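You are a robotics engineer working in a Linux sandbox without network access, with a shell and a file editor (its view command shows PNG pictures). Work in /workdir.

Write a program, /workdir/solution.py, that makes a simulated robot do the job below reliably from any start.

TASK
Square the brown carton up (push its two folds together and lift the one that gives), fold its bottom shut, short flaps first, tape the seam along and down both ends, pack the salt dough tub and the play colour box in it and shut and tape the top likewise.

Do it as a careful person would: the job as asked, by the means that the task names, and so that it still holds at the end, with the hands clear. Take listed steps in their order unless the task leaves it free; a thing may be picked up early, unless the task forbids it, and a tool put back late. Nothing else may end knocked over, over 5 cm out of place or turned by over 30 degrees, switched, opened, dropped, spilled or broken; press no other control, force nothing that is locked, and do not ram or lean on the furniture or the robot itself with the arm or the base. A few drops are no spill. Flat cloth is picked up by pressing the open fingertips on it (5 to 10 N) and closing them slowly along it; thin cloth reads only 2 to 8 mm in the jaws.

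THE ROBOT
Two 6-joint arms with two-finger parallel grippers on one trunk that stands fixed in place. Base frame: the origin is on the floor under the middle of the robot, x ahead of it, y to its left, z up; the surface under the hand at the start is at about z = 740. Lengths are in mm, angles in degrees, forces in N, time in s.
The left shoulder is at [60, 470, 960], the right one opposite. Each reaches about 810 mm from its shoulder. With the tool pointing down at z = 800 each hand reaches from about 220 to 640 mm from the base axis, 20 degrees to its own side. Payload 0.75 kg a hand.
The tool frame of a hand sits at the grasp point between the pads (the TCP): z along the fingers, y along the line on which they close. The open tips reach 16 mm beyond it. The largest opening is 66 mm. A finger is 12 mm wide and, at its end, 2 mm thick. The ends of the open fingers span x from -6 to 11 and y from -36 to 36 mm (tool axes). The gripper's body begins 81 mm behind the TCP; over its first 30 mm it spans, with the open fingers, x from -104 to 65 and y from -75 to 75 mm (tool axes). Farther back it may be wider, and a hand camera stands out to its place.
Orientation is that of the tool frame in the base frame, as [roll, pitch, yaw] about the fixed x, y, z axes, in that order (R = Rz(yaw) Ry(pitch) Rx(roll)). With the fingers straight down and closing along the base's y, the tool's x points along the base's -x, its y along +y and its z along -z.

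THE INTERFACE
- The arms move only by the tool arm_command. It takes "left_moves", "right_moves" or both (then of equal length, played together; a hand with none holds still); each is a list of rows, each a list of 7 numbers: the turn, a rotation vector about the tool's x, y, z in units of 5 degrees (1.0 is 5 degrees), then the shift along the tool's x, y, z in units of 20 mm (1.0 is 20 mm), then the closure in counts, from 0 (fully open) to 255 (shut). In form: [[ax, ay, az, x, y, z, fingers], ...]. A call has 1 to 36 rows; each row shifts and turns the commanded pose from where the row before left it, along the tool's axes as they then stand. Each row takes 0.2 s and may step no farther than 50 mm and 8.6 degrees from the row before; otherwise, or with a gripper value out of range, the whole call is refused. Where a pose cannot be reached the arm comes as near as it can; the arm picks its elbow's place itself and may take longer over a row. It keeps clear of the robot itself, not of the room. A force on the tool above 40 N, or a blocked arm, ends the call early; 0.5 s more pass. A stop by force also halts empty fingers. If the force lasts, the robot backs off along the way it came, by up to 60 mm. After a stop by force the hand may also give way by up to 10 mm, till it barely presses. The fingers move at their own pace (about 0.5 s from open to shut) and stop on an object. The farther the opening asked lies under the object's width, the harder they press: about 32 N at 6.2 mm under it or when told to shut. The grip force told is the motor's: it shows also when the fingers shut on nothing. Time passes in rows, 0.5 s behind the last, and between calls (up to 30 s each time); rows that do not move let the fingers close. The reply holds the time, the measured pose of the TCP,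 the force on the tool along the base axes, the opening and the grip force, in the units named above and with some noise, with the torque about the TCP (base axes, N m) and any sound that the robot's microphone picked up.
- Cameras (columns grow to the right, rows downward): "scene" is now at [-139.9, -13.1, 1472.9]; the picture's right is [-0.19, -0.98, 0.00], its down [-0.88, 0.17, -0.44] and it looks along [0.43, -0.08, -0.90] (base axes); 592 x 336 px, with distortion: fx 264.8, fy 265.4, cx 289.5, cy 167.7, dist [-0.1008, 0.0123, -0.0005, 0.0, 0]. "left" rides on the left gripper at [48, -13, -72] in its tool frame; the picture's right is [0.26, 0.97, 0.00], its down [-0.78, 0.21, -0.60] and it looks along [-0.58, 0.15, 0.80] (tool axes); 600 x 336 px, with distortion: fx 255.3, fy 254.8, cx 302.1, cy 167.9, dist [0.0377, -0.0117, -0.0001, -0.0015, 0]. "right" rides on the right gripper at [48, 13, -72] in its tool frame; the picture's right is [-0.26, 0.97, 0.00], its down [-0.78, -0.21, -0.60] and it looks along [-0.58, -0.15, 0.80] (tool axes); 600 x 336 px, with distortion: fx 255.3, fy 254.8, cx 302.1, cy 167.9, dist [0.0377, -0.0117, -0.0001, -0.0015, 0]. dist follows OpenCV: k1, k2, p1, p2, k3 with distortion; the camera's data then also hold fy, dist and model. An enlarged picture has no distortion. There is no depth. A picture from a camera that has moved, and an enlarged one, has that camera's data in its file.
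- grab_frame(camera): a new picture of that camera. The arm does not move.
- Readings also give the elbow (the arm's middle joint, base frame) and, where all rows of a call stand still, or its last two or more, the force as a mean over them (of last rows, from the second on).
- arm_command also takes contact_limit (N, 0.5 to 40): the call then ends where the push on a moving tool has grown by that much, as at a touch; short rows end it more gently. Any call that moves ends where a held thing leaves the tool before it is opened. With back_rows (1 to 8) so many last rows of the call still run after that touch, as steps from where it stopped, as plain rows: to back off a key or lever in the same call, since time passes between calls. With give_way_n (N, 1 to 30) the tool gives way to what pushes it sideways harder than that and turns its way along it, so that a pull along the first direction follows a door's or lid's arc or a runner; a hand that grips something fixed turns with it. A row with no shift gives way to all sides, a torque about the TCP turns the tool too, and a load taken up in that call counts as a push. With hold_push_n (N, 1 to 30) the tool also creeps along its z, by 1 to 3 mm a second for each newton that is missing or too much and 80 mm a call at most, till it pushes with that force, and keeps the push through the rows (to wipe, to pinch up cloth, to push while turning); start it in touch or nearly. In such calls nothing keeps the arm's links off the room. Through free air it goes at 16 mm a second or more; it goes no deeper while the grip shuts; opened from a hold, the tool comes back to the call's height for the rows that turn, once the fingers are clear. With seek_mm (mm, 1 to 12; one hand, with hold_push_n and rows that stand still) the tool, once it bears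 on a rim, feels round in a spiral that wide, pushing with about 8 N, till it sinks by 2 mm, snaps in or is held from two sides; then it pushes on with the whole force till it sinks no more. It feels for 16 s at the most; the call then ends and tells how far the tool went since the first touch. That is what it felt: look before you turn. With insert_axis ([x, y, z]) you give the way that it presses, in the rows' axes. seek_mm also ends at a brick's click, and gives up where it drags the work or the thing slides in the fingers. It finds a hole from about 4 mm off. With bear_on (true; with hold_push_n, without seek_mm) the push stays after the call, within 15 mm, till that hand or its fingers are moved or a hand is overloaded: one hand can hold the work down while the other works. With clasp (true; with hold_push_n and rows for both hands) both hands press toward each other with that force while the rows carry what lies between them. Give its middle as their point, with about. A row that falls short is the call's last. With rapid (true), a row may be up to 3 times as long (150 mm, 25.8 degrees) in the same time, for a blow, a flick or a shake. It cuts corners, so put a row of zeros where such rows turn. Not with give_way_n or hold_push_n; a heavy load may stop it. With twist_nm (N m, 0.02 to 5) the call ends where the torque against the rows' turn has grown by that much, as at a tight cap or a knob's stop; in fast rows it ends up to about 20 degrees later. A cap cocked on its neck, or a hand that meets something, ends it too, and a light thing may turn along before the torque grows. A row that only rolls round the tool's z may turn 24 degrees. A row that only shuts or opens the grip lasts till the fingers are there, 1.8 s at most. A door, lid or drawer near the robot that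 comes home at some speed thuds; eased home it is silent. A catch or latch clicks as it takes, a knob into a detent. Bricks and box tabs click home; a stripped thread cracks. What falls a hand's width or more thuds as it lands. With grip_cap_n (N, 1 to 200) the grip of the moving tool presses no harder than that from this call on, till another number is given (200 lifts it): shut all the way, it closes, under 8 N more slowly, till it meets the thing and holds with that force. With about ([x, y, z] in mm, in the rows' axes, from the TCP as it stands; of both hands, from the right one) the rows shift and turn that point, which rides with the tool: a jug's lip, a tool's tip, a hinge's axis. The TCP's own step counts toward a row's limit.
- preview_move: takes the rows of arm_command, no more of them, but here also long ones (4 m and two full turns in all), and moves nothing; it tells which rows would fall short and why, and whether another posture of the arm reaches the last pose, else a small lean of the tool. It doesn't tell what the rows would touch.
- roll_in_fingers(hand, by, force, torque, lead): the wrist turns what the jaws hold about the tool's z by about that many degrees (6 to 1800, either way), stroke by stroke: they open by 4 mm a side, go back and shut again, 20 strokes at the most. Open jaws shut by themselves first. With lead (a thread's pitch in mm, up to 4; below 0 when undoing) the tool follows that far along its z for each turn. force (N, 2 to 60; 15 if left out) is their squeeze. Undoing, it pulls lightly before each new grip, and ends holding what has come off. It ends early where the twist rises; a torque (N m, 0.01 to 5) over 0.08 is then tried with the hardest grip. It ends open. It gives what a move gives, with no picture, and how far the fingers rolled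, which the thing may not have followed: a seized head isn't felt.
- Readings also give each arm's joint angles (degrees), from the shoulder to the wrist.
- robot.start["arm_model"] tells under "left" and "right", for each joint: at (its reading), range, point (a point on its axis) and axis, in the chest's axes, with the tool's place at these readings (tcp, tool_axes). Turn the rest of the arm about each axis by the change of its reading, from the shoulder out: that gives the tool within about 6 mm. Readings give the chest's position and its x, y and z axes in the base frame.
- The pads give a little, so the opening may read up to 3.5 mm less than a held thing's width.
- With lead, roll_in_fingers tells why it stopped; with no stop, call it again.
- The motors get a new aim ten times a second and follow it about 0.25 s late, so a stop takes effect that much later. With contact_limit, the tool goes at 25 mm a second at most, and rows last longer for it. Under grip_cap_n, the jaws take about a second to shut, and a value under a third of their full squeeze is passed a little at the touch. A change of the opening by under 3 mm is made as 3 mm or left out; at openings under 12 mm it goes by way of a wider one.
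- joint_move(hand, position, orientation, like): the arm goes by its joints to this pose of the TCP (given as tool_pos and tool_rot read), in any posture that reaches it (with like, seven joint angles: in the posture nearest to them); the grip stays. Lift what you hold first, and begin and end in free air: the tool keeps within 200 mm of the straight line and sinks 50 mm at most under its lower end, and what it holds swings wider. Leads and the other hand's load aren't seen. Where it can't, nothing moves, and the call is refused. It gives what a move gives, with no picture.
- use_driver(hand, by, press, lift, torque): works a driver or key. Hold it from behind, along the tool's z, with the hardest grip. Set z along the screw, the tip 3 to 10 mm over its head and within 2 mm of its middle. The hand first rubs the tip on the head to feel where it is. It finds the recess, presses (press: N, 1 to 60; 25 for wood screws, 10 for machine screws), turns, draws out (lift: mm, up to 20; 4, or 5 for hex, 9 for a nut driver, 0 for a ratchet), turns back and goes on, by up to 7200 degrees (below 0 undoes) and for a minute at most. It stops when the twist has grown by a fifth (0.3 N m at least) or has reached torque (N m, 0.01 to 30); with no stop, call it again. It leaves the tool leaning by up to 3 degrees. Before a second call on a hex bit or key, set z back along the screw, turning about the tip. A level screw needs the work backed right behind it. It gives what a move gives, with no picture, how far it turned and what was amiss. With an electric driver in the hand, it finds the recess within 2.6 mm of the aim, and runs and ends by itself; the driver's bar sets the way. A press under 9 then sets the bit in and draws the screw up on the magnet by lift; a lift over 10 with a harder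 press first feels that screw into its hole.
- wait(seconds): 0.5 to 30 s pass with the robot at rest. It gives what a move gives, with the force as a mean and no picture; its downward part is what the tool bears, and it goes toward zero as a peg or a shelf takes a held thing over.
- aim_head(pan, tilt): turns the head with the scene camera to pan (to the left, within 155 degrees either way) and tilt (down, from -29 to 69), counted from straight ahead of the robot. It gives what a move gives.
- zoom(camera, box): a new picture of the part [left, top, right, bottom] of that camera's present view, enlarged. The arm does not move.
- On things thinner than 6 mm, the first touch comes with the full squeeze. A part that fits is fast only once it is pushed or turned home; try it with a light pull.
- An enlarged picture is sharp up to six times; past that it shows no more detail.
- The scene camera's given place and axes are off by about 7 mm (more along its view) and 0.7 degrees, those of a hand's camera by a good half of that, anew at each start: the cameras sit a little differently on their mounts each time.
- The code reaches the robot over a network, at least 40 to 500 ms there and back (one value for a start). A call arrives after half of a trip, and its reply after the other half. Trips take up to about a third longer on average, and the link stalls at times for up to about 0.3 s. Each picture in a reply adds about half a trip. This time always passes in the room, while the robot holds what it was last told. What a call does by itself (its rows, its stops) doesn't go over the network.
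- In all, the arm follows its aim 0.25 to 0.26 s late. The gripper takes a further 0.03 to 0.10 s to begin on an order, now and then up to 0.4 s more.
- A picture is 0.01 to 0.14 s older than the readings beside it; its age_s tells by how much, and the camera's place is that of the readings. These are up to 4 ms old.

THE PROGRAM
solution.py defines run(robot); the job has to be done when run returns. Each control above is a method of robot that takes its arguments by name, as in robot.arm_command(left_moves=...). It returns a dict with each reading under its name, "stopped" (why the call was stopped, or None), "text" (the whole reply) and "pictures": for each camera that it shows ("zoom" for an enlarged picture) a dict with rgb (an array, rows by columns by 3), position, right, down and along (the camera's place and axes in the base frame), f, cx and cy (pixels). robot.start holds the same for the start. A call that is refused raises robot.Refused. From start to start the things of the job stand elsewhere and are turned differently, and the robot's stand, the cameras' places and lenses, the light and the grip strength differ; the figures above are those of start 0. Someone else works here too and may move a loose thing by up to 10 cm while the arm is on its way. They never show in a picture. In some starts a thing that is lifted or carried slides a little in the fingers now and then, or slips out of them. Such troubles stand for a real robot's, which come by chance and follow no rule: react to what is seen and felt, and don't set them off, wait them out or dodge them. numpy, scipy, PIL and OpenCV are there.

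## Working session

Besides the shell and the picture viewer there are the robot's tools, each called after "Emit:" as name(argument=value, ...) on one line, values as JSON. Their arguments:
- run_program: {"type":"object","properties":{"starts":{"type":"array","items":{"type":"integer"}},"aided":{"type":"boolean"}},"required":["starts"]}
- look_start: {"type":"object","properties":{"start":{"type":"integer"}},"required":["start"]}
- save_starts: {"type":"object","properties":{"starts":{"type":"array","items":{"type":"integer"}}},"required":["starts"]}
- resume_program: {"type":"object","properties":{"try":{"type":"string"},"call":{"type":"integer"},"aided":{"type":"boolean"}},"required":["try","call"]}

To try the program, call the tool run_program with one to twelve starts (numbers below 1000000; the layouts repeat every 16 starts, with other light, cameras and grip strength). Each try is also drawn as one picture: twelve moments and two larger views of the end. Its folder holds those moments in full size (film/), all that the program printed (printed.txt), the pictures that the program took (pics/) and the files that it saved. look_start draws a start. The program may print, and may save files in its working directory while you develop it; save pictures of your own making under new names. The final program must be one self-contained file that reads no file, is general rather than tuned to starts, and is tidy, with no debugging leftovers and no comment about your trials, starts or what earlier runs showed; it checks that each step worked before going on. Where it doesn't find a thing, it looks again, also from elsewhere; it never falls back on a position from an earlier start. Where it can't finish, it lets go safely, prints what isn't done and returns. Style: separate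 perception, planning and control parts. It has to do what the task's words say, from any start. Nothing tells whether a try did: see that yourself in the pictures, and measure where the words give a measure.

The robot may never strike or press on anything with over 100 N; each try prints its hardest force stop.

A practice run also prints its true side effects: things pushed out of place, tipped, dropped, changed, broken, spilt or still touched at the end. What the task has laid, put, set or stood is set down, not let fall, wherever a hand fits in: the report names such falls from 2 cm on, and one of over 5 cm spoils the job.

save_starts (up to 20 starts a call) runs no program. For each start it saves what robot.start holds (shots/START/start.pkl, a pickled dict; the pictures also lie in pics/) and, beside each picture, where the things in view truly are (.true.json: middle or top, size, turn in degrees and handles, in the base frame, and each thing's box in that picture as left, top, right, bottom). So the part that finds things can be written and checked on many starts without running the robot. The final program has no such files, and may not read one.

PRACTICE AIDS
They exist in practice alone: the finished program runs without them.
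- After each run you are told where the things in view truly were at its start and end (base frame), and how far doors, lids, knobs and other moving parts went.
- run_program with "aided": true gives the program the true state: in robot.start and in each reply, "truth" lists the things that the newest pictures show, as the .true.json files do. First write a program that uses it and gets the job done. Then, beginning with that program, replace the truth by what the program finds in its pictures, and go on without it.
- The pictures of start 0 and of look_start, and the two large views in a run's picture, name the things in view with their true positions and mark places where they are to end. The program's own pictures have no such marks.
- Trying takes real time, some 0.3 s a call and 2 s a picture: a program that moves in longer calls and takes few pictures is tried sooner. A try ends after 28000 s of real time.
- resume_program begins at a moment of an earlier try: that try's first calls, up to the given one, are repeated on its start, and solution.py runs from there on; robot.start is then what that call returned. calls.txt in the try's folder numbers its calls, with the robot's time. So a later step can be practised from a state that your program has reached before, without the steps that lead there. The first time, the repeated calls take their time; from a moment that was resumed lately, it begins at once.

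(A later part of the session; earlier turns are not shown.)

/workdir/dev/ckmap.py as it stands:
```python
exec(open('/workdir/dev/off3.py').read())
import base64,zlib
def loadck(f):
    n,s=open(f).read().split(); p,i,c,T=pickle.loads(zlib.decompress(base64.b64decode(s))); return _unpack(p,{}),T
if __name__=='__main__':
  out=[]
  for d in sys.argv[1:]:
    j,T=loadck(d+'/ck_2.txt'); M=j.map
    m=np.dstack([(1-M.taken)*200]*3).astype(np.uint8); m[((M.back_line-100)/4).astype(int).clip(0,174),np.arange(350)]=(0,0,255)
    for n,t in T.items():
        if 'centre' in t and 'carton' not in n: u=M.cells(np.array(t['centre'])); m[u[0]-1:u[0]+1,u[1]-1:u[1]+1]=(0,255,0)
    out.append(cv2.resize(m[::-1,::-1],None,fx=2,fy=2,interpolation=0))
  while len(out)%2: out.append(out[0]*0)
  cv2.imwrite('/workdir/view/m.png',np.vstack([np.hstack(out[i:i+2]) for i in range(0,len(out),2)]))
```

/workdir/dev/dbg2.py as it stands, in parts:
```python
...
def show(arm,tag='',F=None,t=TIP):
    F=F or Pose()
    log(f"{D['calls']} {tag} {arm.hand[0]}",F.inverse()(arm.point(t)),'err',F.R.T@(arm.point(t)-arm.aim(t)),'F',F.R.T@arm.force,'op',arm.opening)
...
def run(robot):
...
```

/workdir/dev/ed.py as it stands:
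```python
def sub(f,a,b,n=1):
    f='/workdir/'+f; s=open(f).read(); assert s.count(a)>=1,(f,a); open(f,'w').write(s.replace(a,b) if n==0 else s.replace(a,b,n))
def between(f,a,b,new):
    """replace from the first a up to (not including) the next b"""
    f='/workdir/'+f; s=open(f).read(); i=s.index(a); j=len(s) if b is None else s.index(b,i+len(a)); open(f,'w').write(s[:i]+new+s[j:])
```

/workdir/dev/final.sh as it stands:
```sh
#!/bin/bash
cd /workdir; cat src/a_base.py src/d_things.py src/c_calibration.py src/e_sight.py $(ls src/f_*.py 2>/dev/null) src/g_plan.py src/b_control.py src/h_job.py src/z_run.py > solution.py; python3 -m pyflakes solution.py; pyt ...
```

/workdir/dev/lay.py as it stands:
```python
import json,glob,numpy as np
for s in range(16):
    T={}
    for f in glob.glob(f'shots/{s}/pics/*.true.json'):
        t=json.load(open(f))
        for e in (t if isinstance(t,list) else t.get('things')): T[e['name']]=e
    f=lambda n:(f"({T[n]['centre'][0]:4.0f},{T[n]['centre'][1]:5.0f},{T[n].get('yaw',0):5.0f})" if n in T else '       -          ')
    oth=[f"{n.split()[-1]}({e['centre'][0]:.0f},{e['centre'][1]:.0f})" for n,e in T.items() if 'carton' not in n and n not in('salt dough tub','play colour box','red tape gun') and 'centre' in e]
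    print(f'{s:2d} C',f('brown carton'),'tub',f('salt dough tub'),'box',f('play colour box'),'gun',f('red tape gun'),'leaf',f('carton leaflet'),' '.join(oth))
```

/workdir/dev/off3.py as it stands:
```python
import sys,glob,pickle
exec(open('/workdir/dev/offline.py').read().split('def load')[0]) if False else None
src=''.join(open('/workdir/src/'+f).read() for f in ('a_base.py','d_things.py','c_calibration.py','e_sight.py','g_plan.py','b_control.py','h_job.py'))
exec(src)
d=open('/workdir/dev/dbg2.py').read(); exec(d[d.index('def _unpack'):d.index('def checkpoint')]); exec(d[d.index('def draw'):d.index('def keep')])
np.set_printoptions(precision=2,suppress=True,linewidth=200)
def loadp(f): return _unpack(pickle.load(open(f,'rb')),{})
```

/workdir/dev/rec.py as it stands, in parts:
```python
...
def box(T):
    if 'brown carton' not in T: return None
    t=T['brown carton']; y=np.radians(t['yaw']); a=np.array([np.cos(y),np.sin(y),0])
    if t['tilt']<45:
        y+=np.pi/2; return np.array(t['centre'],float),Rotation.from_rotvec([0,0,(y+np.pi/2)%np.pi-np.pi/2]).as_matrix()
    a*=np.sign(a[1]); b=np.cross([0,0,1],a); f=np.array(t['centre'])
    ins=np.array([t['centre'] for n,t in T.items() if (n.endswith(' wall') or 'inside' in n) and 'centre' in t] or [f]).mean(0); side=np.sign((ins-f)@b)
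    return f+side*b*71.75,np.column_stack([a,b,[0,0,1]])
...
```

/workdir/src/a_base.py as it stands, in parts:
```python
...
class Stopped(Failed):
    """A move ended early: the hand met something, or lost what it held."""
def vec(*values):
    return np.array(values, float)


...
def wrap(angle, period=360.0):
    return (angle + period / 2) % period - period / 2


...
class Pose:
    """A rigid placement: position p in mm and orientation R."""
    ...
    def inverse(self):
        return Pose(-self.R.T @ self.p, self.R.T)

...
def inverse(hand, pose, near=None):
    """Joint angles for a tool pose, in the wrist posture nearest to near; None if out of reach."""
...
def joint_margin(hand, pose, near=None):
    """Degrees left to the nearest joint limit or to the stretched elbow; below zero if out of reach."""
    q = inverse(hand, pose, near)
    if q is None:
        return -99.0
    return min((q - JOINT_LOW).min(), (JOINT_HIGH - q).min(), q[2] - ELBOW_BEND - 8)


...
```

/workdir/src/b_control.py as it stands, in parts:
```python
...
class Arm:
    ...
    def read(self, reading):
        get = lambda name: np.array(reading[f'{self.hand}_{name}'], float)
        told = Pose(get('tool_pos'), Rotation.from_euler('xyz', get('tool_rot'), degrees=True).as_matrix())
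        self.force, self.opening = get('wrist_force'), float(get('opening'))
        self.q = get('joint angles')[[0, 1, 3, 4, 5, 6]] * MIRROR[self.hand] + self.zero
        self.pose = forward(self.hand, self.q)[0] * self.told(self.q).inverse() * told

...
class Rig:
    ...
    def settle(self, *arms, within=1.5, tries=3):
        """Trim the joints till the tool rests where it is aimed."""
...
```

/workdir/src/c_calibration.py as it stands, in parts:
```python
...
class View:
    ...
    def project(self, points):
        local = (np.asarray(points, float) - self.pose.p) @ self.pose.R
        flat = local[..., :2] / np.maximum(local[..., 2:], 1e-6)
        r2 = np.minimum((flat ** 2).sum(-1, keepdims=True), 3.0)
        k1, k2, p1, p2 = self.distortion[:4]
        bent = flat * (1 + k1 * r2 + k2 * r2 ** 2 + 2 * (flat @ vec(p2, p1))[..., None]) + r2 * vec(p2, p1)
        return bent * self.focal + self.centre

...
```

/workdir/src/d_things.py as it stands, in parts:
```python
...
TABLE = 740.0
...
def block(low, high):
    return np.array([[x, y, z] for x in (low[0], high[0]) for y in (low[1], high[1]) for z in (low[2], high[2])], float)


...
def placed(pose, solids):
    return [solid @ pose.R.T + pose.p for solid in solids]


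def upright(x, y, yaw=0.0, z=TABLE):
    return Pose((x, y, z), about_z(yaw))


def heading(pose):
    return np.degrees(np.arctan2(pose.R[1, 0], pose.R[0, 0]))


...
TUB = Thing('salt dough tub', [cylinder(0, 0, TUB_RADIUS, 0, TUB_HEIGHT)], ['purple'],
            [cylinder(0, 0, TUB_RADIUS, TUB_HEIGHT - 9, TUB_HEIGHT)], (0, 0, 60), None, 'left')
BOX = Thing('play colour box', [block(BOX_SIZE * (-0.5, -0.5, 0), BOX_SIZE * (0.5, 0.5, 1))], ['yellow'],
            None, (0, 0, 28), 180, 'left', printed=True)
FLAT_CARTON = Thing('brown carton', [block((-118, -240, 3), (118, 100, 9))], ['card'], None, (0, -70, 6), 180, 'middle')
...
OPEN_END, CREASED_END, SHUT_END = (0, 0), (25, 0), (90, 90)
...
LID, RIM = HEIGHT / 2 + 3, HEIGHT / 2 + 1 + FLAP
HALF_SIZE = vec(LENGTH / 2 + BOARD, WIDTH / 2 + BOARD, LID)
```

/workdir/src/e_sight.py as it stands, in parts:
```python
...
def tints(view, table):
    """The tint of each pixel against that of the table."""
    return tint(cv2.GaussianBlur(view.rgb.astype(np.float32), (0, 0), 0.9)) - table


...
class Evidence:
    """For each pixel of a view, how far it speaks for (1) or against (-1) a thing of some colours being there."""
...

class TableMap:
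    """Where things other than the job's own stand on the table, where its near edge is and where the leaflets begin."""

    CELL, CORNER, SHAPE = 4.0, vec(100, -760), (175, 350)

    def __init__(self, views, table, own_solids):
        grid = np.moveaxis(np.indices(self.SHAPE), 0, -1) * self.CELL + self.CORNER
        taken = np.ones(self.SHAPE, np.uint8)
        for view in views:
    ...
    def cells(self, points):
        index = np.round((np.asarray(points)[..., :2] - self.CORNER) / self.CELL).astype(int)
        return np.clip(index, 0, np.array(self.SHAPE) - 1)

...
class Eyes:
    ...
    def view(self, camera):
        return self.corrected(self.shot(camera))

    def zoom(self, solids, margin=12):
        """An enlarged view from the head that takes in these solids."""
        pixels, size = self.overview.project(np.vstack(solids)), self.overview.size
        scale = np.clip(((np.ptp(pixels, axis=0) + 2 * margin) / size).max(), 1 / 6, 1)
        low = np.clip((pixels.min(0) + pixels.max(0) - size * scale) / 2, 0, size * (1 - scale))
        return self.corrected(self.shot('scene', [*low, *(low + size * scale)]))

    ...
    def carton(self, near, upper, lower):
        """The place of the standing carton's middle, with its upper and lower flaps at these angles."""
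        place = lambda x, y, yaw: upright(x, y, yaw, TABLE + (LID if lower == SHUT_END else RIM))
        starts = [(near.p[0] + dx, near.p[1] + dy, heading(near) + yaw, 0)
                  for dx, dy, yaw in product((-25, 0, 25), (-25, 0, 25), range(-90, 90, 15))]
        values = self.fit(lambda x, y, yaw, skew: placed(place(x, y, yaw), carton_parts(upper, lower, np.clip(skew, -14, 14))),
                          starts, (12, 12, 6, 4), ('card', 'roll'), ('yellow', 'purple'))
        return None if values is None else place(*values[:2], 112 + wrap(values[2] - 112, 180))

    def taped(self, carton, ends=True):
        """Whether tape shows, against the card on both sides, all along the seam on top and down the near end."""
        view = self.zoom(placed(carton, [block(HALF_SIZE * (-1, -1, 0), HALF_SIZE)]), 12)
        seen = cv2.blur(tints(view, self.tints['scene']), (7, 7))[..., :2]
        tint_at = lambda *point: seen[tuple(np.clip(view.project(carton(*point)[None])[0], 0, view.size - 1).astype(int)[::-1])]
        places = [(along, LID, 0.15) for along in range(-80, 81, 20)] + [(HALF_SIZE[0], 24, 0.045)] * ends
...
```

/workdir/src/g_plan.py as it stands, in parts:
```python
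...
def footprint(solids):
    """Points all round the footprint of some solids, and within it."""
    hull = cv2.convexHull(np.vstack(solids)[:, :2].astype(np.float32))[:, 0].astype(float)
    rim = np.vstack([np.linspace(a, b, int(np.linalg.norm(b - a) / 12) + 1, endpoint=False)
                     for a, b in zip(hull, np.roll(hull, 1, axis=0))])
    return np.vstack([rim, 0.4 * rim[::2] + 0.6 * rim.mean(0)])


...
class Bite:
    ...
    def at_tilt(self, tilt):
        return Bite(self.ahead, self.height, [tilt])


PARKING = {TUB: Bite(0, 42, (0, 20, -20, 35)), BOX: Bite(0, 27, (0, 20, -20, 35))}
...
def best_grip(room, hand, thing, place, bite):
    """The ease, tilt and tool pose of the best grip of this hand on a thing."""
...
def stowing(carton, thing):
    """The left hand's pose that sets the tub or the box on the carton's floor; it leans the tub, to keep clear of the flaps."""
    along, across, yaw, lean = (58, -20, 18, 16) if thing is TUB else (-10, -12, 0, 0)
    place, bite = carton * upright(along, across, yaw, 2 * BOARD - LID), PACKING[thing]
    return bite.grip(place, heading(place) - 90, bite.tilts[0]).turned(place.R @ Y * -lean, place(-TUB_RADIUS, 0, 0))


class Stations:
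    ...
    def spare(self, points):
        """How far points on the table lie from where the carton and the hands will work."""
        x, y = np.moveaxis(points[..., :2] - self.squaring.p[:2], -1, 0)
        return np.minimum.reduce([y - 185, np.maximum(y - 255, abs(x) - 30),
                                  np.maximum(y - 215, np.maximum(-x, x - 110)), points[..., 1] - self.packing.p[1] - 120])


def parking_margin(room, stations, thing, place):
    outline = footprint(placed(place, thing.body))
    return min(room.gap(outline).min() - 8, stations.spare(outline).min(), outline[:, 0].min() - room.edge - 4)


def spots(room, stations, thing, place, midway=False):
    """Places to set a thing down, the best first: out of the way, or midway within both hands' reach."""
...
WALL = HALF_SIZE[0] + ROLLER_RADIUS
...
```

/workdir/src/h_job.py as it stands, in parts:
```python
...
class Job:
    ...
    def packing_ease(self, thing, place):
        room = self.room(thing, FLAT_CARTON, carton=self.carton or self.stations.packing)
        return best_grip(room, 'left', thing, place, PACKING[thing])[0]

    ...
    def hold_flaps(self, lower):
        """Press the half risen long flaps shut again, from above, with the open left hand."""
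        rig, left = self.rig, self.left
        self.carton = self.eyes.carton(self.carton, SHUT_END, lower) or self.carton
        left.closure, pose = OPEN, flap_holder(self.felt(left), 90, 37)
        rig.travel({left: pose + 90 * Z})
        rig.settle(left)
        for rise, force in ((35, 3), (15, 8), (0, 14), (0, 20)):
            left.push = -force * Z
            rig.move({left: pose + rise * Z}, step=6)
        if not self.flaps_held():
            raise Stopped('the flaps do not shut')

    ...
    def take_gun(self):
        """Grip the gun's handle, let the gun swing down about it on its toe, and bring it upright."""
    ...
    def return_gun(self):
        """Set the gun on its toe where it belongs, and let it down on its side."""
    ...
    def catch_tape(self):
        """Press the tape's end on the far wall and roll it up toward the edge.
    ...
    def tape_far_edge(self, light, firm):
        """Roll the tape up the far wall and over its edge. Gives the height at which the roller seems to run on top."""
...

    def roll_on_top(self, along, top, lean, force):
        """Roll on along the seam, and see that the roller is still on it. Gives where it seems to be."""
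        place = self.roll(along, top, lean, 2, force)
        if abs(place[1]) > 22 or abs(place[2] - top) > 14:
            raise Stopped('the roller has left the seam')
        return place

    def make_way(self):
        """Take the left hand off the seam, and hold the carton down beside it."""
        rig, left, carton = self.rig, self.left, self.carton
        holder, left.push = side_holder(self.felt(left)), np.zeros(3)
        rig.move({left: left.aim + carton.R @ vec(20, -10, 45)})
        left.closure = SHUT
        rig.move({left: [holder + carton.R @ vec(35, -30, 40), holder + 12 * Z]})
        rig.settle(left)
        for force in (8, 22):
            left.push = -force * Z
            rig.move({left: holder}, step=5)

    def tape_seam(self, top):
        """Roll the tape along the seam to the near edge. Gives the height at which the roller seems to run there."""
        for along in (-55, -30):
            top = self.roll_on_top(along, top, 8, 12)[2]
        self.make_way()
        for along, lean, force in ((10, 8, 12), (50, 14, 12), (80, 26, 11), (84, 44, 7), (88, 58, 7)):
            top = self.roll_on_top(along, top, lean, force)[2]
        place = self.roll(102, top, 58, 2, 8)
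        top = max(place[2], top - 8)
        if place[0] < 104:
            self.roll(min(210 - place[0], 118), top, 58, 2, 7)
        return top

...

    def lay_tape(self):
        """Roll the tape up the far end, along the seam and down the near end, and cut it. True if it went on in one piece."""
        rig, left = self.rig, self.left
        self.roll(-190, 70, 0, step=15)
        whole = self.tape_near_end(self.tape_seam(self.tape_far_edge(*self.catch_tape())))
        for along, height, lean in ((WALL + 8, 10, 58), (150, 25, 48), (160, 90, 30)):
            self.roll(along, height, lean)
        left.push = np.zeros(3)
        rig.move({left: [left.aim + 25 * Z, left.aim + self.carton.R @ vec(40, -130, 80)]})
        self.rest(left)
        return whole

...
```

View /workdir/view/m.png

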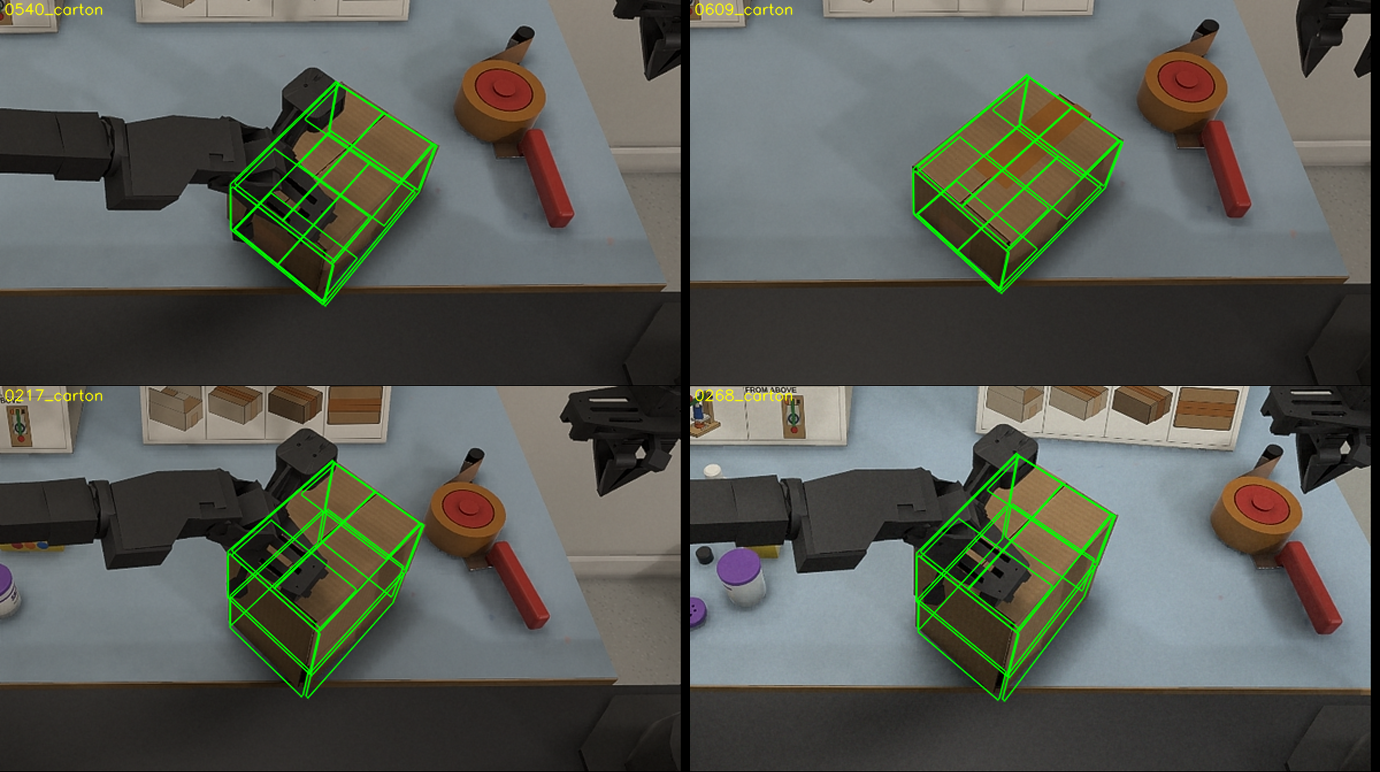

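```bash
cd /workdir
python3 - <<'E'
import sys; sys.path.insert(0,'dev')
from ed import *
sub('src/e_sight.py','class TableMap:','''def lid_place(view, table, carton):
    """The shut carton's place, made exact across its length by the dark seam and by the long edges of its lid."""
    seen = np.dstack([tints(view, table), Evidence(view, table, ['card', 'roll']).weights])
    along = np.arange(-94, 95, 3.0)

    def score(place):
        lines = (-3, 0, 3, HALF_SIZE[1] - 3, HALF_SIZE[1] + 2, 3 - HALF_SIZE[1], -2 - HALF_SIZE[1])
        points = np.stack(np.broadcast_arrays(along, vec(*lines)[:, None], LID - 1), -1) @ place.R.T + place.p
        left, seam, right, *edges = cv2.remap(seen, view.project(points).astype(np.float32), None, cv2.INTER_LINEAR)
        total = 2 * np.clip(np.minimum(left, right)[:, 2] - seam[:, 2], 0, 0.15) @ (np.minimum(left, right)[:, 3] > 0)
        for lid, beyond in (edges[:2], edges[2:]):
            total += np.minimum(np.linalg.norm((lid - beyond)[:, :3], axis=1), 0.5) @ (lid[:, 3] > 0)
        return total
    return max((carton * upright(0, across, yaw, 0) for across in np.arange(-12, 12.1, 1) for yaw in np.arange(-7, 7.1, 0.5)), key=score)


class TableMap:''')
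E
cat > /tmp/t2.py <<'E'
exec(open('/workdir/dev/off3.py').read())
sys.path.insert(0,'/workdir/dev'); import rec,time
imgs=[]
for f in sorted(glob.glob('/workdir/runs/1[23]*/*_carton.pkl')):
    if f.split('/')[3][:3]<'126': continue
    v,t,bd,T,r=loadp(f)
    if r is None or 'brown carton' not in T or T['brown carton']['tilt']<80: continue
    B=rec.box(T); up='bottom' if B[0][2]>820 else 'top'
    if not all(T.get(f'brown carton {s} {up} flap',{}).get('now',0)>85 for s in('front','back')): continue
    c=upright(r[0],r[1],112+wrap(r[2]-112,180),TABLE+(RIM if up=='bottom' else LID)); t0=time.time(); n=lid_place(v,t['scene'],c); B=Pose(*B)
    e=lambda P:'%5.1f %5.1f'%(B.inverse()(P.p)[1],wrap(heading(P)-heading(B)))
    print(f.split('/')[3][:12].ljust(12),f[-15:-11],up[0],e(c),' ->',e(n),'%.2f'%(time.time()-t0))
E
python3 /tmp/t2.py
```

```text
126_start3   0245 b   5.4   4.5  ->   1.4   0.0 0.11
126_start3   0328 b   5.7   4.0  ->   1.7  -0.5 0.11
126_start3   0405 b   3.8   0.7  ->   2.8  -0.8 0.11
126_start3   0409 b   3.8   1.1  ->   2.8  -0.9 0.11
126_start3   0434 b   4.2   0.7  ->   2.2   0.2 0.10
126_start4   0254 b   1.5   4.7  ->  -1.5   0.7 0.12
126_start4   0329 b   0.6   3.4  ->   0.6   0.9 0.12
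126_start4   0333 b   1.3   3.5  ->   1.3   0.5 0.11
126_start4   0356 b   8.3   1.7  ->   7.3   1.7 0.11
126_start4   0563 t   4.1   4.9  ->  -0.8   0.4 0.10
126_start4   0632 t   3.6   1.3  ->   1.6   0.8 0.11
126_start4   0634 t   3.5   1.4  ->   1.5   0.9 0.10
126_start4   0640 t   3.8   4.9  ->  15.8   9.4 0.10
126_start4   0708 t   3.4   2.3  ->   1.4   1.3 0.10
126_start5   0283 b  -0.3   3.2  ->  -3.3   0.2 0.10
126_start5   0354 b  -0.5   0.8  ->  -2.5   0.3 0.11
126_start5   0360 b   1.3   1.7  ->  -0.7  -3.8 0.10
126_start5   0392 b  -0.2   0.7  ->  -2.2   0.2 0.10
126_start5   0398 b   0.9   1.1  ->  -2.1   0.1 0.10
126_start5   0432 b   0.5   1.0  ->  -1.5   0.5 0.11
126_start5   0440 b   0.7   1.7  ->  -2.3   0.7 0.11
126_start5   0470 b  -0.3   0.5  ->  -2.3   0.5 0.11
126_start5   0476 b   1.4   1.5  ->  -1.6   0.5 0.10
126_start5   0508 b  -0.4  -0.0  ->  -2.4  -0.0 0.10
126_start5   0517 b   1.9   1.1  ->  -1.1   0.1 0.10
126_start6   0226 b  -3.9   1.5  ->  -3.9  -0.0 0.11
129_start7   0285 b   3.4   0.9  ->   4.4  -0.6 0.11
129_start7   0356 b   5.3  -1.0  ->   4.3  -1.0 0.11
129_start7   0360 b   4.8  -0.3  ->   4.8  -0.8 0.11
129_start7   0383 b   1.0  -1.2  ->   1.0  -1.2 0.10
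129_start7   0408 b   3.5   1.0  ->   1.5  -1.0 0.10
129_start7   0648 t   5.4   1.1  ->   4.4  -1.4 0.10
129_start7   0722 t   7.0  -0.3  ->   5.0  -0.8 0.10
129_start7   0723 t   6.2  -0.3  ->   5.2  -0.8 0.10
129_start7   0729 t   4.1   0.5  ->  15.1  -6.5 0.10
129_start7   0799 t   7.3  -0.3  ->   5.3  -0.8 0.11
129_start8   0243 b  -3.2   3.5  ->  -5.2  -0.0 0.11
129_start8   0317 b  -4.3   2.1  ->  -4.3   0.1 0.10
129_start8   0318 b  -3.4   2.0  ->  -4.4   0.5 0.10
129_start8   0326 b  -8.2   0.5  ->  -4.2   0.5 0.11
129_start8   0398 b  -3.6   2.4  ->  -3.6   0.4 0.10
129_start8   0402 b  -3.5   1.8  ->  -3.5   0.3 0.10
129_start8   0427 b  -2.4  -0.8  ->  -4.4  -0.3 0.10
129_start8   0743 t  -2.7   2.8  ->  -4.7  -0.2 0.11
129_start8   0814 t  -1.6   0.8  ->  -3.6   0.3 0.11
130_start7   0372 b   7.2  11.5  ->  -2.6   4.5 0.10
131_start7   0355 b   5.5   1.7  ->   5.5  -0.8 0.10
133_start12  0217 b   1.5   3.9  ->  -1.5  -0.1 0.10
133_start12  0286 b   1.0   2.7  ->   0.0   0.2 0.10
133_start12  0314 b   0.9   2.6  ->  -0.1   0.1 0.10
133_start12  0337 b   2.2  -0.3  ->   0.2  -0.3 0.11
133_start12  0362 b   1.3  -0.2  ->  -0.7  -0.7 0.11
133_start12  0540 t   4.7   4.9  ->  -1.3  -0.1 0.10
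133_start12  0609 t   1.7   1.5  ->  -0.3   0.5 0.11
133_start12  0611 t   2.0   1.5  ->   0.0   0.5 0.10
133_start12  0618 t   1.9   3.3  ->  13.9   3.8 0.11
133_start12  0674 t   2.1   0.7  ->   0.1  -0.3 0.10
133_start12  0681 t   2.9   4.1  ->  14.9   2.6 0.10
133_start12  0737 t   1.4   0.9  ->   0.4  -0.1 0.10
133_start12  0744 t   2.4   4.5  ->  14.4   2.5 0.10
133_start12  0815 t   1.9   1.0  ->  -0.1  -0.0 0.10
133_start12  0817 t   1.9   0.8  ->  -0.1  -0.2 0.10
133_start12  0824 t   2.7   4.2  ->  14.6   2.2 0.11
133_start12  0890 t   1.6   1.4  ->  -0.4  -0.1 0.11
133_start12  0892 t   1.6   1.0  ->  -0.4   0.0 0.11
133_start12  0899 t   2.7   4.1  ->  14.6   3.1 0.10
133_start12  0967 t   2.0   0.9  ->   0.0   0.4 0.10
133_start13  0268 b   5.6   3.2  ->   2.6   0.2 0.10
133_start13  0341 b   4.7   1.6  ->   2.7  -0.4 0.10
```

```bash
cd /workdir && python3 - <<'E'
import sys; sys.path.insert(0,'dev')
from ed import *
between('src/e_sight.py','def lid_place','class TableMap:','''def lid_place(view, table, carton):
    """The shut carton's place, made exact across its length by its seam or the tape on that, and by its lid's long edges."""
    seen = np.dstack([tints(view, table), Evidence(view, table, ['card', 'roll']).weights])
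    along, edge = np.arange(-94, 95, 3.0), HALF_SIZE[1]

    def score(place):
        def line(across):
            points = np.stack(np.broadcast_arrays(along, across, LID - 1), -1) @ place.R.T + place.p
            return cv2.remap(seen, view.project(points)[None].astype(np.float32), None, cv2.INTER_LINEAR)[0]
        beside = np.minimum(line(-3), line(3))
        steps = [(2 * (beside - line(0))[:, 2], beside), ((line(edge - 3) - line(edge + 2))[:, 2], line(edge - 3)),
                 ((line(3 - edge) - line(-2 - edge))[:, 3] / 5, line(3 - edge))]
        steps += [((line(21.5 * side) - line(26.5 * side))[:, :2] @ (0.5, -1), line(26.5 * side)) for side in (-1, 1)]
        return sum(np.clip(step, 0, 0.4) @ (card[:, 3] > 0) for step, card in steps)
    return max((carton * upright(0, across, yaw, 0) for across in np.arange(-12, 12.1, 1) for yaw in np.arange(-7, 7.1, 0.5)), key=score)


''')
E
python3 /tmp/t2.py | awk '{printf "%s %s %s %s %s | ", substr($1,1,3) substr($1,10), $2, $7, $8, ""; if (NR%5==0) print ""}'
```

```text
1263 0245 1.4 0.0  | 1263 0328 1.7 -0.0  | 1263 0405 2.8 -0.3  | 1263 0409 1.8 -0.9  | 1263 0434 0.2 0.2  | 
1264 0254 -1.5 1.2  | 1264 0329 0.6 1.4  | 1264 0333 0.3 1.5  | 1264 0356 7.3 1.7  | 1264 0563 0.2 0.9  | 
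1264 0632 1.6 1.3  | 1264 0634 1.5 0.9  | 1264 0640 -0.2 1.4  | 1264 0708 1.4 1.8  | 1265 0283 -3.3 0.2  | 
1265 0354 -2.5 0.3  | 1265 0360 -2.7 0.2  | 1265 0392 -2.2 0.2  | 1265 0398 -2.1 0.1  | 1265 0432 -1.5 0.5  | 
1265 0440 -2.3 0.2  | 1265 0470 -2.3 0.5  | 1265 0476 -1.6 0.5  | 1265 0508 -2.4 -0.0  | 1265 0517 -1.1 0.1  | 
1266 0226 -3.9 -0.0  | 1297 0285 4.4 -0.6  | 1297 0356 4.3 -1.0  | 1297 0360 4.8 -0.8  | 1297 0383 1.0 -1.2  | 
1297 0408 1.5 -1.0  | 1297 0648 4.4 -1.4  | 1297 0722 5.0 -0.8  | 1297 0723 5.2 -1.3  | 1297 0729 4.1 -1.0  | 
1297 0799 6.3 -0.8  | 1298 0243 -5.2 -0.0  | 1298 0317 -4.3 0.1  | 1298 0318 -4.4 0.5  | 1298 0326 -4.2 0.5  | 
1298 0398 -3.6 0.4  | 1298 0402 -3.5 0.8  | 1298 0427 -4.4 -0.3  | 1298 0743 -3.7 0.3  | 1298 0814 -3.6 0.3  | 
1307 0372 2.3 4.5  | 1317 0355 5.5 -0.8  | 13312 0217 -1.5 0.4  | 13312 0286 0.0 0.2  | 13312 0314 -0.1 0.1  | 
13312 0337 0.2 -0.3  | 13312 0362 -0.7 -0.7  | 13312 0540 -1.3 -0.1  | 13312 0609 -0.3 0.5  | 13312 0611 0.0 0.5  | 
13312 0618 -2.1 -0.2  | 13312 0674 0.1 -0.3  | 13312 0681 -2.1 -0.4  | 13312 0737 -0.6 -0.1  | 13312 0744 -1.5 0.5  | 
13312 0815 -0.1 -0.0  | 13312 0817 -0.1 -0.2  | 13312 0824 -1.3 0.7  | 13312 0890 -0.4 -0.1  | 13312 0892 -0.4 0.0  | 
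13312 0899 -1.3 0.6  | 13312 0967 0.0 0.4  | 13313 0268 2.6 0.2  | 13313 0341 2.7 -0.4  | 
```

```bash
cd /workdir && python3 - <<'E'
import sys; sys.path.insert(0,'dev')
from ed import *
f='src/h_job.py'; e='src/e_sight.py'
sub(e,"""        return None if values is None else place(*values[:2], 112 + wrap(values[2] - 112, 180))
""","""        return None if values is None else place(*values[:2], 112 + wrap(values[2] - 112, 180))

    def shut_carton(self, near, lower):
        \"\"\"The place of the standing carton whose upper end is shut; the place given, if that does not show.\"\"\"
        carton = self.carton(near, SHUT_END, lower) or near
        return lid_place(self.zoom(placed(carton, [block(HALF_SIZE * (-1, -1, 1), HALF_SIZE)]), 16), self.tints['scene'], carton)
""")
sub(f,"""            self.carton = self.eyes.carton(self.carton, SHUT_END, lower) or self.carton
            self.take_gun()
            whole = self.lay_tape()
            self.return_gun()
            self.carton = self.eyes.carton(self.carton, SHUT_END, lower) or self.carton
""","""            self.carton = self.eyes.shut_carton(self.carton, lower)
            self.take_gun()
            whole = self.lay_tape()
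            self.return_gun()
            self.carton = self.eyes.shut_carton(self.carton, lower)
""")
between(f,'    def roll_on_top(self','    def make_way','''    def roll_on_top(self, along, top, lean, force):
        """Roll on along the seam. Gives the height at which the roller seems to run; None once it is over the near edge."""
        reached, aside, height = self.roll(along, top, lean, 2 if lean < 20 else 1, force)
        if reached > 95 and height < top - 5:
            return None
        if abs(aside) > 22 or abs(height - top) > 14:
            raise Stopped('the roller has left the seam')
        return height if lean < 30 else top

''')
between(f,'    def tape_seam(self','    def lay_tape','''    def tape_seam(self, wall, top):
        """Roll the tape along the seam and round the near edge. Gives the height at which the roller seemed to run."""
        for along in (-55, -30):
            top = self.roll_on_top(along, top, 8, 12)
        self.make_way()
        for way, lean, force in ((122, 8, 12), (162, 14, 13), (193, 26, 13), (191, 44, 9), (191, 58, 8),
                                 (201, 58, 9), (210, 58, 9), (219, 58, 8), (228, 58, 7)):
            height = self.roll_on_top(wall + way, top, lean, force)
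            if height is None:
                break
            top = height
        return top

    def tape_near_end(self, top):
        """Roll the tape down the near wall from just under its edge. True if the tape has not torn till there.

        The gun swings down in the fingers as it is pressed on this wall, so the hand rises meanwhile."""
        roll = self.roll
        for landing in (top - 14, top - 20, top - 26):
            roll(WALL + 4, landing, 60)
            self.rig.settle(self.right)
            wall = roll(WALL - 2, landing + 2, 60, -3)[0]
            for rise in (8, 12):
                wall = roll(wall - 2, landing + rise, 60, -6)[0]
            if wall > WALL - 30:
                break
            roll(WALL + 4, top, 60)
        else:
            raise Stopped('the roller does not get on the near wall')
        roll(wall, top - 30, 60, -6)
        whole = 'snap' not in self.rig.heard
        roll(wall, top - 50, 60, -6)
        return whole

''')
sub(f,"""        whole = self.tape_near_end(self.tape_seam(self.tape_far_edge(*self.catch_tape())))
""","""        light, firm = self.catch_tape()
        whole = self.tape_near_end(self.tape_seam(light, self.tape_far_edge(light, firm)))
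""")
E
cat > /tmp/t3.py <<'E'
exec(open('/workdir/dev/ckmap.py').read().split("if __name__")[0])
j,T=loadck('/workdir/runs/133_start11/ck_2.txt'); M=j.map
print({t.name:(p.p[:2],heading(p)) for t,p in j.places.items()}, M.edge, j.stations.squaring.p)
m=np.dstack([(1-M.taken)*200]*3).astype(np.uint8)
grid=np.moveaxis(np.indices(M.SHAPE),0,-1)*M.CELL+M.CORNER
m[(j.stations.spare(grid)<0)&(M.taken==0)]=(150,200,150); m[grid[...,0]<M.edge]=(90,90,160)
for t,p in j.places.items(): u=M.cells(footprint(placed(p,t.body))); m[u[:,0],u[:,1]]=(255,0,0)
u=M.cells(footprint(placed(j.stations.squaring,FLAT_CARTON.body))); m[u[:,0],u[:,1]]=(0,100,0)
u=M.cells(footprint(placed(upright(476,199),TUB.body))); m[u[:,0],u[:,1]]=(255,0,255)
cv2.imwrite('/workdir/view/m.png',cv2.resize(m[::-1,::-1],None,fx=3,fy=3,interpolation=0))
j.places[TUB]=upright(476,199); j.places[BOX]=upright(313,2,2.5)
room=j.room(BOX)
for s in spots(room,j.stations,BOX,j.places[BOX])[:60:3]: print(s.p[:2],round(heading(s)),round(parking_margin(room,j.stations,BOX,s)),round(j.packing_ease(BOX,s)),[round(best_grip(room,'left',BOX,s,PARKING[BOX].at_tilt(t))[0]) for t in (0,20,-20)])
E
python3 /tmp/t3.py
```

```text
{'brown carton': (array([ 401.63, -193.21]), np.float64(1.407293153469301)), 'tape gun': (array([ 445.04, -564.76]), np.float64(9.539834932936202)), 'salt dough tub': (array([414.39,  78.63]), np.float64(0.0)), 'play colour box': (array([517.61, -39.45]), np.float64(3.615453276123201))} 236.0 [400. -80. 740.]
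[310. 190.] 0 12 -28 [-15, -8, -8]
[300. 180.] 0 8 -38 [-4, 9, 3]
[270. 230.] 90 8 -4 [-15, -8, -8]
[270. 260.] 90 8 -4 [-11, -9, -9]
[280. 330.] 90 8 -4 [-15, -8, -8]
[270. 300.] 90 8 4 [4, -6, -6]
[280. 360.] 90 8 -4 [-15, -11, -11]
[270. 330.] 90 8 -4 [-8, -4, -4]
[270. 350.] 90 8 -4 [-8, -4, -4]
[290. 190.] 0 2 -28 [4, 16, 3]
[370. 200.] 45 1 -17 [-15, -8, -8]
[300. 200.] 135 1 -16 [-15, -11, -11]
[290. 210.] 135 1 -16 [-6, -11, -11]
[300. 170.] 0 -2 -48 [9, 17, 8]
[330. 170.] 0 -8 -48 [9, 8, 8]
[330. 180.] 0 -8 -38 [-4, -8, -8]
[380. 190.] 0 -8 -28 [8, 4, 4]
[350. 190.] 45 -9 -15 [-14, 6, 6]
[370. 190.] 45 -9 -13 [-13, -4, -4]
[310. 190.] 135 -9 -9 [-15, -13, 4]
```

View /workdir/view/m.png

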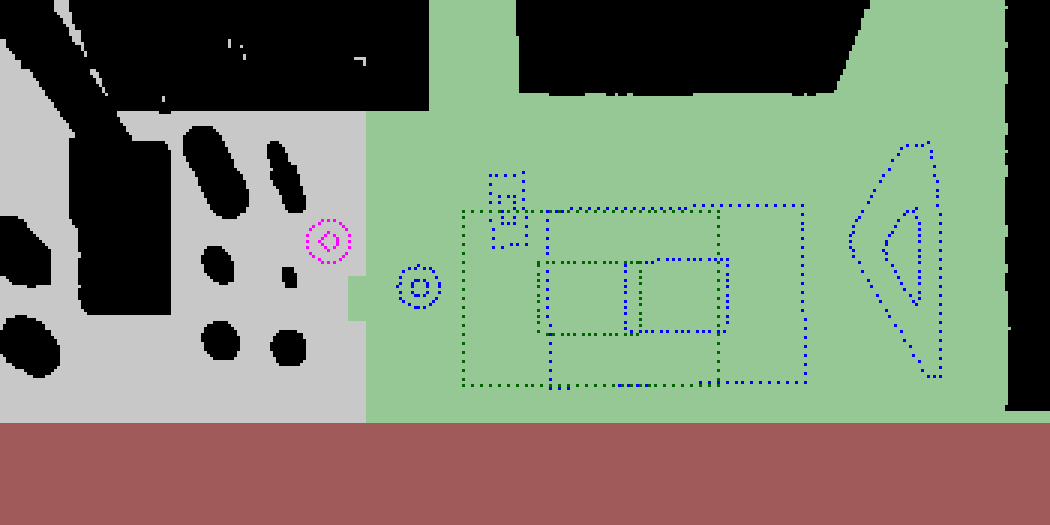

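```bash
cd /workdir && cat > /tmp/t4.py <<'E'
exec(open('/workdir/dev/ckmap.py').read().split("if __name__")[0])
over=(LID+RIM+15)*Z
for x in (335,345,363):
  for y in (30,10,-10,-30,-50,-70):
    for yaw in (90,105):
      c=upright(x,y,yaw,TABLE+LID)
      print(x,y,yaw,[[round(joint_margin('left',stowing(c,t)+l)) for l in (0*Z,75*Z,over)] for t in (TUB,BOX)],end='   ')
    print()
E
python3 /tmp/t4.py; python3 dev/lay.py 2>/dev/null | head -20
```

```text
335 30 90 [[23, 29, 22], [27, 34, 39]]   335 30 105 [[21, 27, 14], [25, 31, 36]]   
335 10 90 [[19, 25, 17], [24, 30, 35]]   335 10 105 [[17, 22, 7], [21, 27, 30]]   
335 -10 90 [[15, 20, -99], [20, 26, 27]]   335 -10 105 [[12, 16, -99], [17, 23, 18]]   
335 -30 90 [[9, 13, -99], [16, 22, 14]]   335 -30 105 [[5, 1, -99], [13, 18, -99]]   
335 -50 90 [[-1, -99, -99], [11, 16, -99]]   335 -50 105 [[-99, -99, -99], [6, 10, -99]]   
335 -70 90 [[-99, -99, -99], [4, 4, -99]]   335 -70 105 [[-99, -99, -99], [-99, -99, -99]]   
345 30 90 [[22, 28, 21], [26, 33, 38]]   345 30 105 [[20, 25, 13], [24, 30, 35]]   
345 10 90 [[18, 23, 14], [23, 29, 34]]   345 10 105 [[16, 21, 2], [20, 26, 28]]   
345 -10 90 [[13, 18, -99], [19, 25, 25]]   345 -10 105 [[10, 14, -99], [16, 22, 15]]   
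345 -30 90 [[7, 10, -99], [15, 20, 10]]   345 -30 105 [[2, -99, -99], [11, 16, -99]]   
345 -50 90 [[-99, -99, -99], [10, 14, -99]]   345 -50 105 [[-99, -99, -99], [5, 7, -99]]   
345 -70 90 [[-99, -99, -99], [2, -99, -99]]   345 -70 105 [[-99, -99, -99], [-99, -99, -99]]   
363 30 90 [[20, 26, 19], [25, 31, 36]]   363 30 105 [[18, 23, 10], [22, 29, 33]]   
363 10 90 [[16, 21, 4], [21, 28, 30]]   363 10 105 [[13, 18, -99], [19, 24, 22]]   
363 -10 90 [[11, 15, -99], [17, 23, 19]]   363 -10 105 [[7, 9, -99], [14, 20, 6]]   
363 -30 90 [[3, -99, -99], [13, 18, -99]]   363 -30 105 [[-99, -99, -99], [9, 13, -99]]   
363 -50 90 [[-99, -99, -99], [7, 11, -99]]   363 -50 105 [[-99, -99, -99], [0, -99, -99]]   
363 -70 90 [[-99, -99, -99], [-99, -99, -99]]   363 -70 105 [[-99, -99, -99], [-99, -99, -99]]   
 0 C ( 472,  -96,  -92) tub ( 300,   72,  142) box ( 466,  128, -179) gun ( 436, -430,    5) leaf        -           die(328,350) cap(423,350) piston(528,345)
 1 C ( 351, -128, -100) tub ( 336,   49,  167) box ( 486,  142,  160) gun        -           leaf ( 599, -149,  -92) cap(373,300) die(278,300) piston(478,295)
 2 C        -           tub ( 374,  152, -129) box ( 578,  174,   20) gun        -           leaf        -           dish(378,740) pin(493,745) block(493,745) lever(506,825) stand(536,615) die(388,490)
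 3 C        -           tub ( 433,   96,  100) box ( 479,  200,   19) gun        -           leaf        -           pin(443,695) block(443,695) dish(328,690) lever(456,775) stand(485,565) die(338,440)
 4 C ( 405,   51,  -97) tub ( 414,  315,  116) box ( 372,  217,   -7) gun        -           leaf ( 625,  -40, -101) cap(373,450) die(278,450) piston(478,445)
 5 C ( 506, -174,  -85) tub ( 336,   -3,  124) box ( 523,  153,  -84) gun ( 487, -513,   -3) leaf        -           die(328,300) cap(423,300) piston(528,295)
 6 C ( 364,   16,  -81) tub ( 613,  196,   31) box ( 430,  217,   10) gun        -           leaf        -           die(378,350) cap(473,350) die(388,440) piston(578,345)
 7 C        -           tub ( 358,  201,  104) box ( 471,  241,  -55) gun ( 527, -363,   17) leaf ( 729,   11,  -78) die(378,450)
 8 C ( 482,  -61,  -67) tub ( 392,  213,  165) box ( 493,  262,   35) gun ( 517, -432,   -4) leaf        -           die(378,350) cap(473,350) die(388,440)
 9 C        -           tub ( 347,  111,  157) box ( 456,   36, -143) gun        -           leaf ( 645, -233,  -90) cap(373,250) die(278,250) piston(478,245) knob(383,340) die(288,340)
10 C ( 365,  -69, -111) tub ( 327,  167,  158) box ( 461,  174,   99) gun        -           leaf        -           piston(478,395) cap(373,400) die(278,400) barrel(488,485)
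11 C ( 403, -195,  -90) tub ( 414,   79,   88) box ( 519,  -40, -175) gun ( 442, -571,   10) leaf        -           die(328,250) cap(423,250) piston(528,245)
12 C ( 403,    5,  -90) tub ( 442,  196,   13) box ( 466,  296,  -91) gun ( 442, -371,   10) leaf        -           cap(423,450) piston(528,445) die(328,450)
13 C        -           tub ( 321,   33,  117) box ( 523,   30,   80) gun        -           leaf        -           pin(443,645) block(443,645) dish(328,640) lever(456,725) stand(486,515)
14 C        -           tub ( 338,   45, -177) box ( 340,  219,  -21) gun ( 469, -436,   -1) leaf        -           die(328,350) cap(423,350) piston(528,345) die(338,440)
15 C        -           tub ( 492,   74,  126) box ( 373,  150, -126) gun ( 473, -427,   20) leaf        -           die(378,350) cap(473,350) piston(578,345) die(388,440)
```

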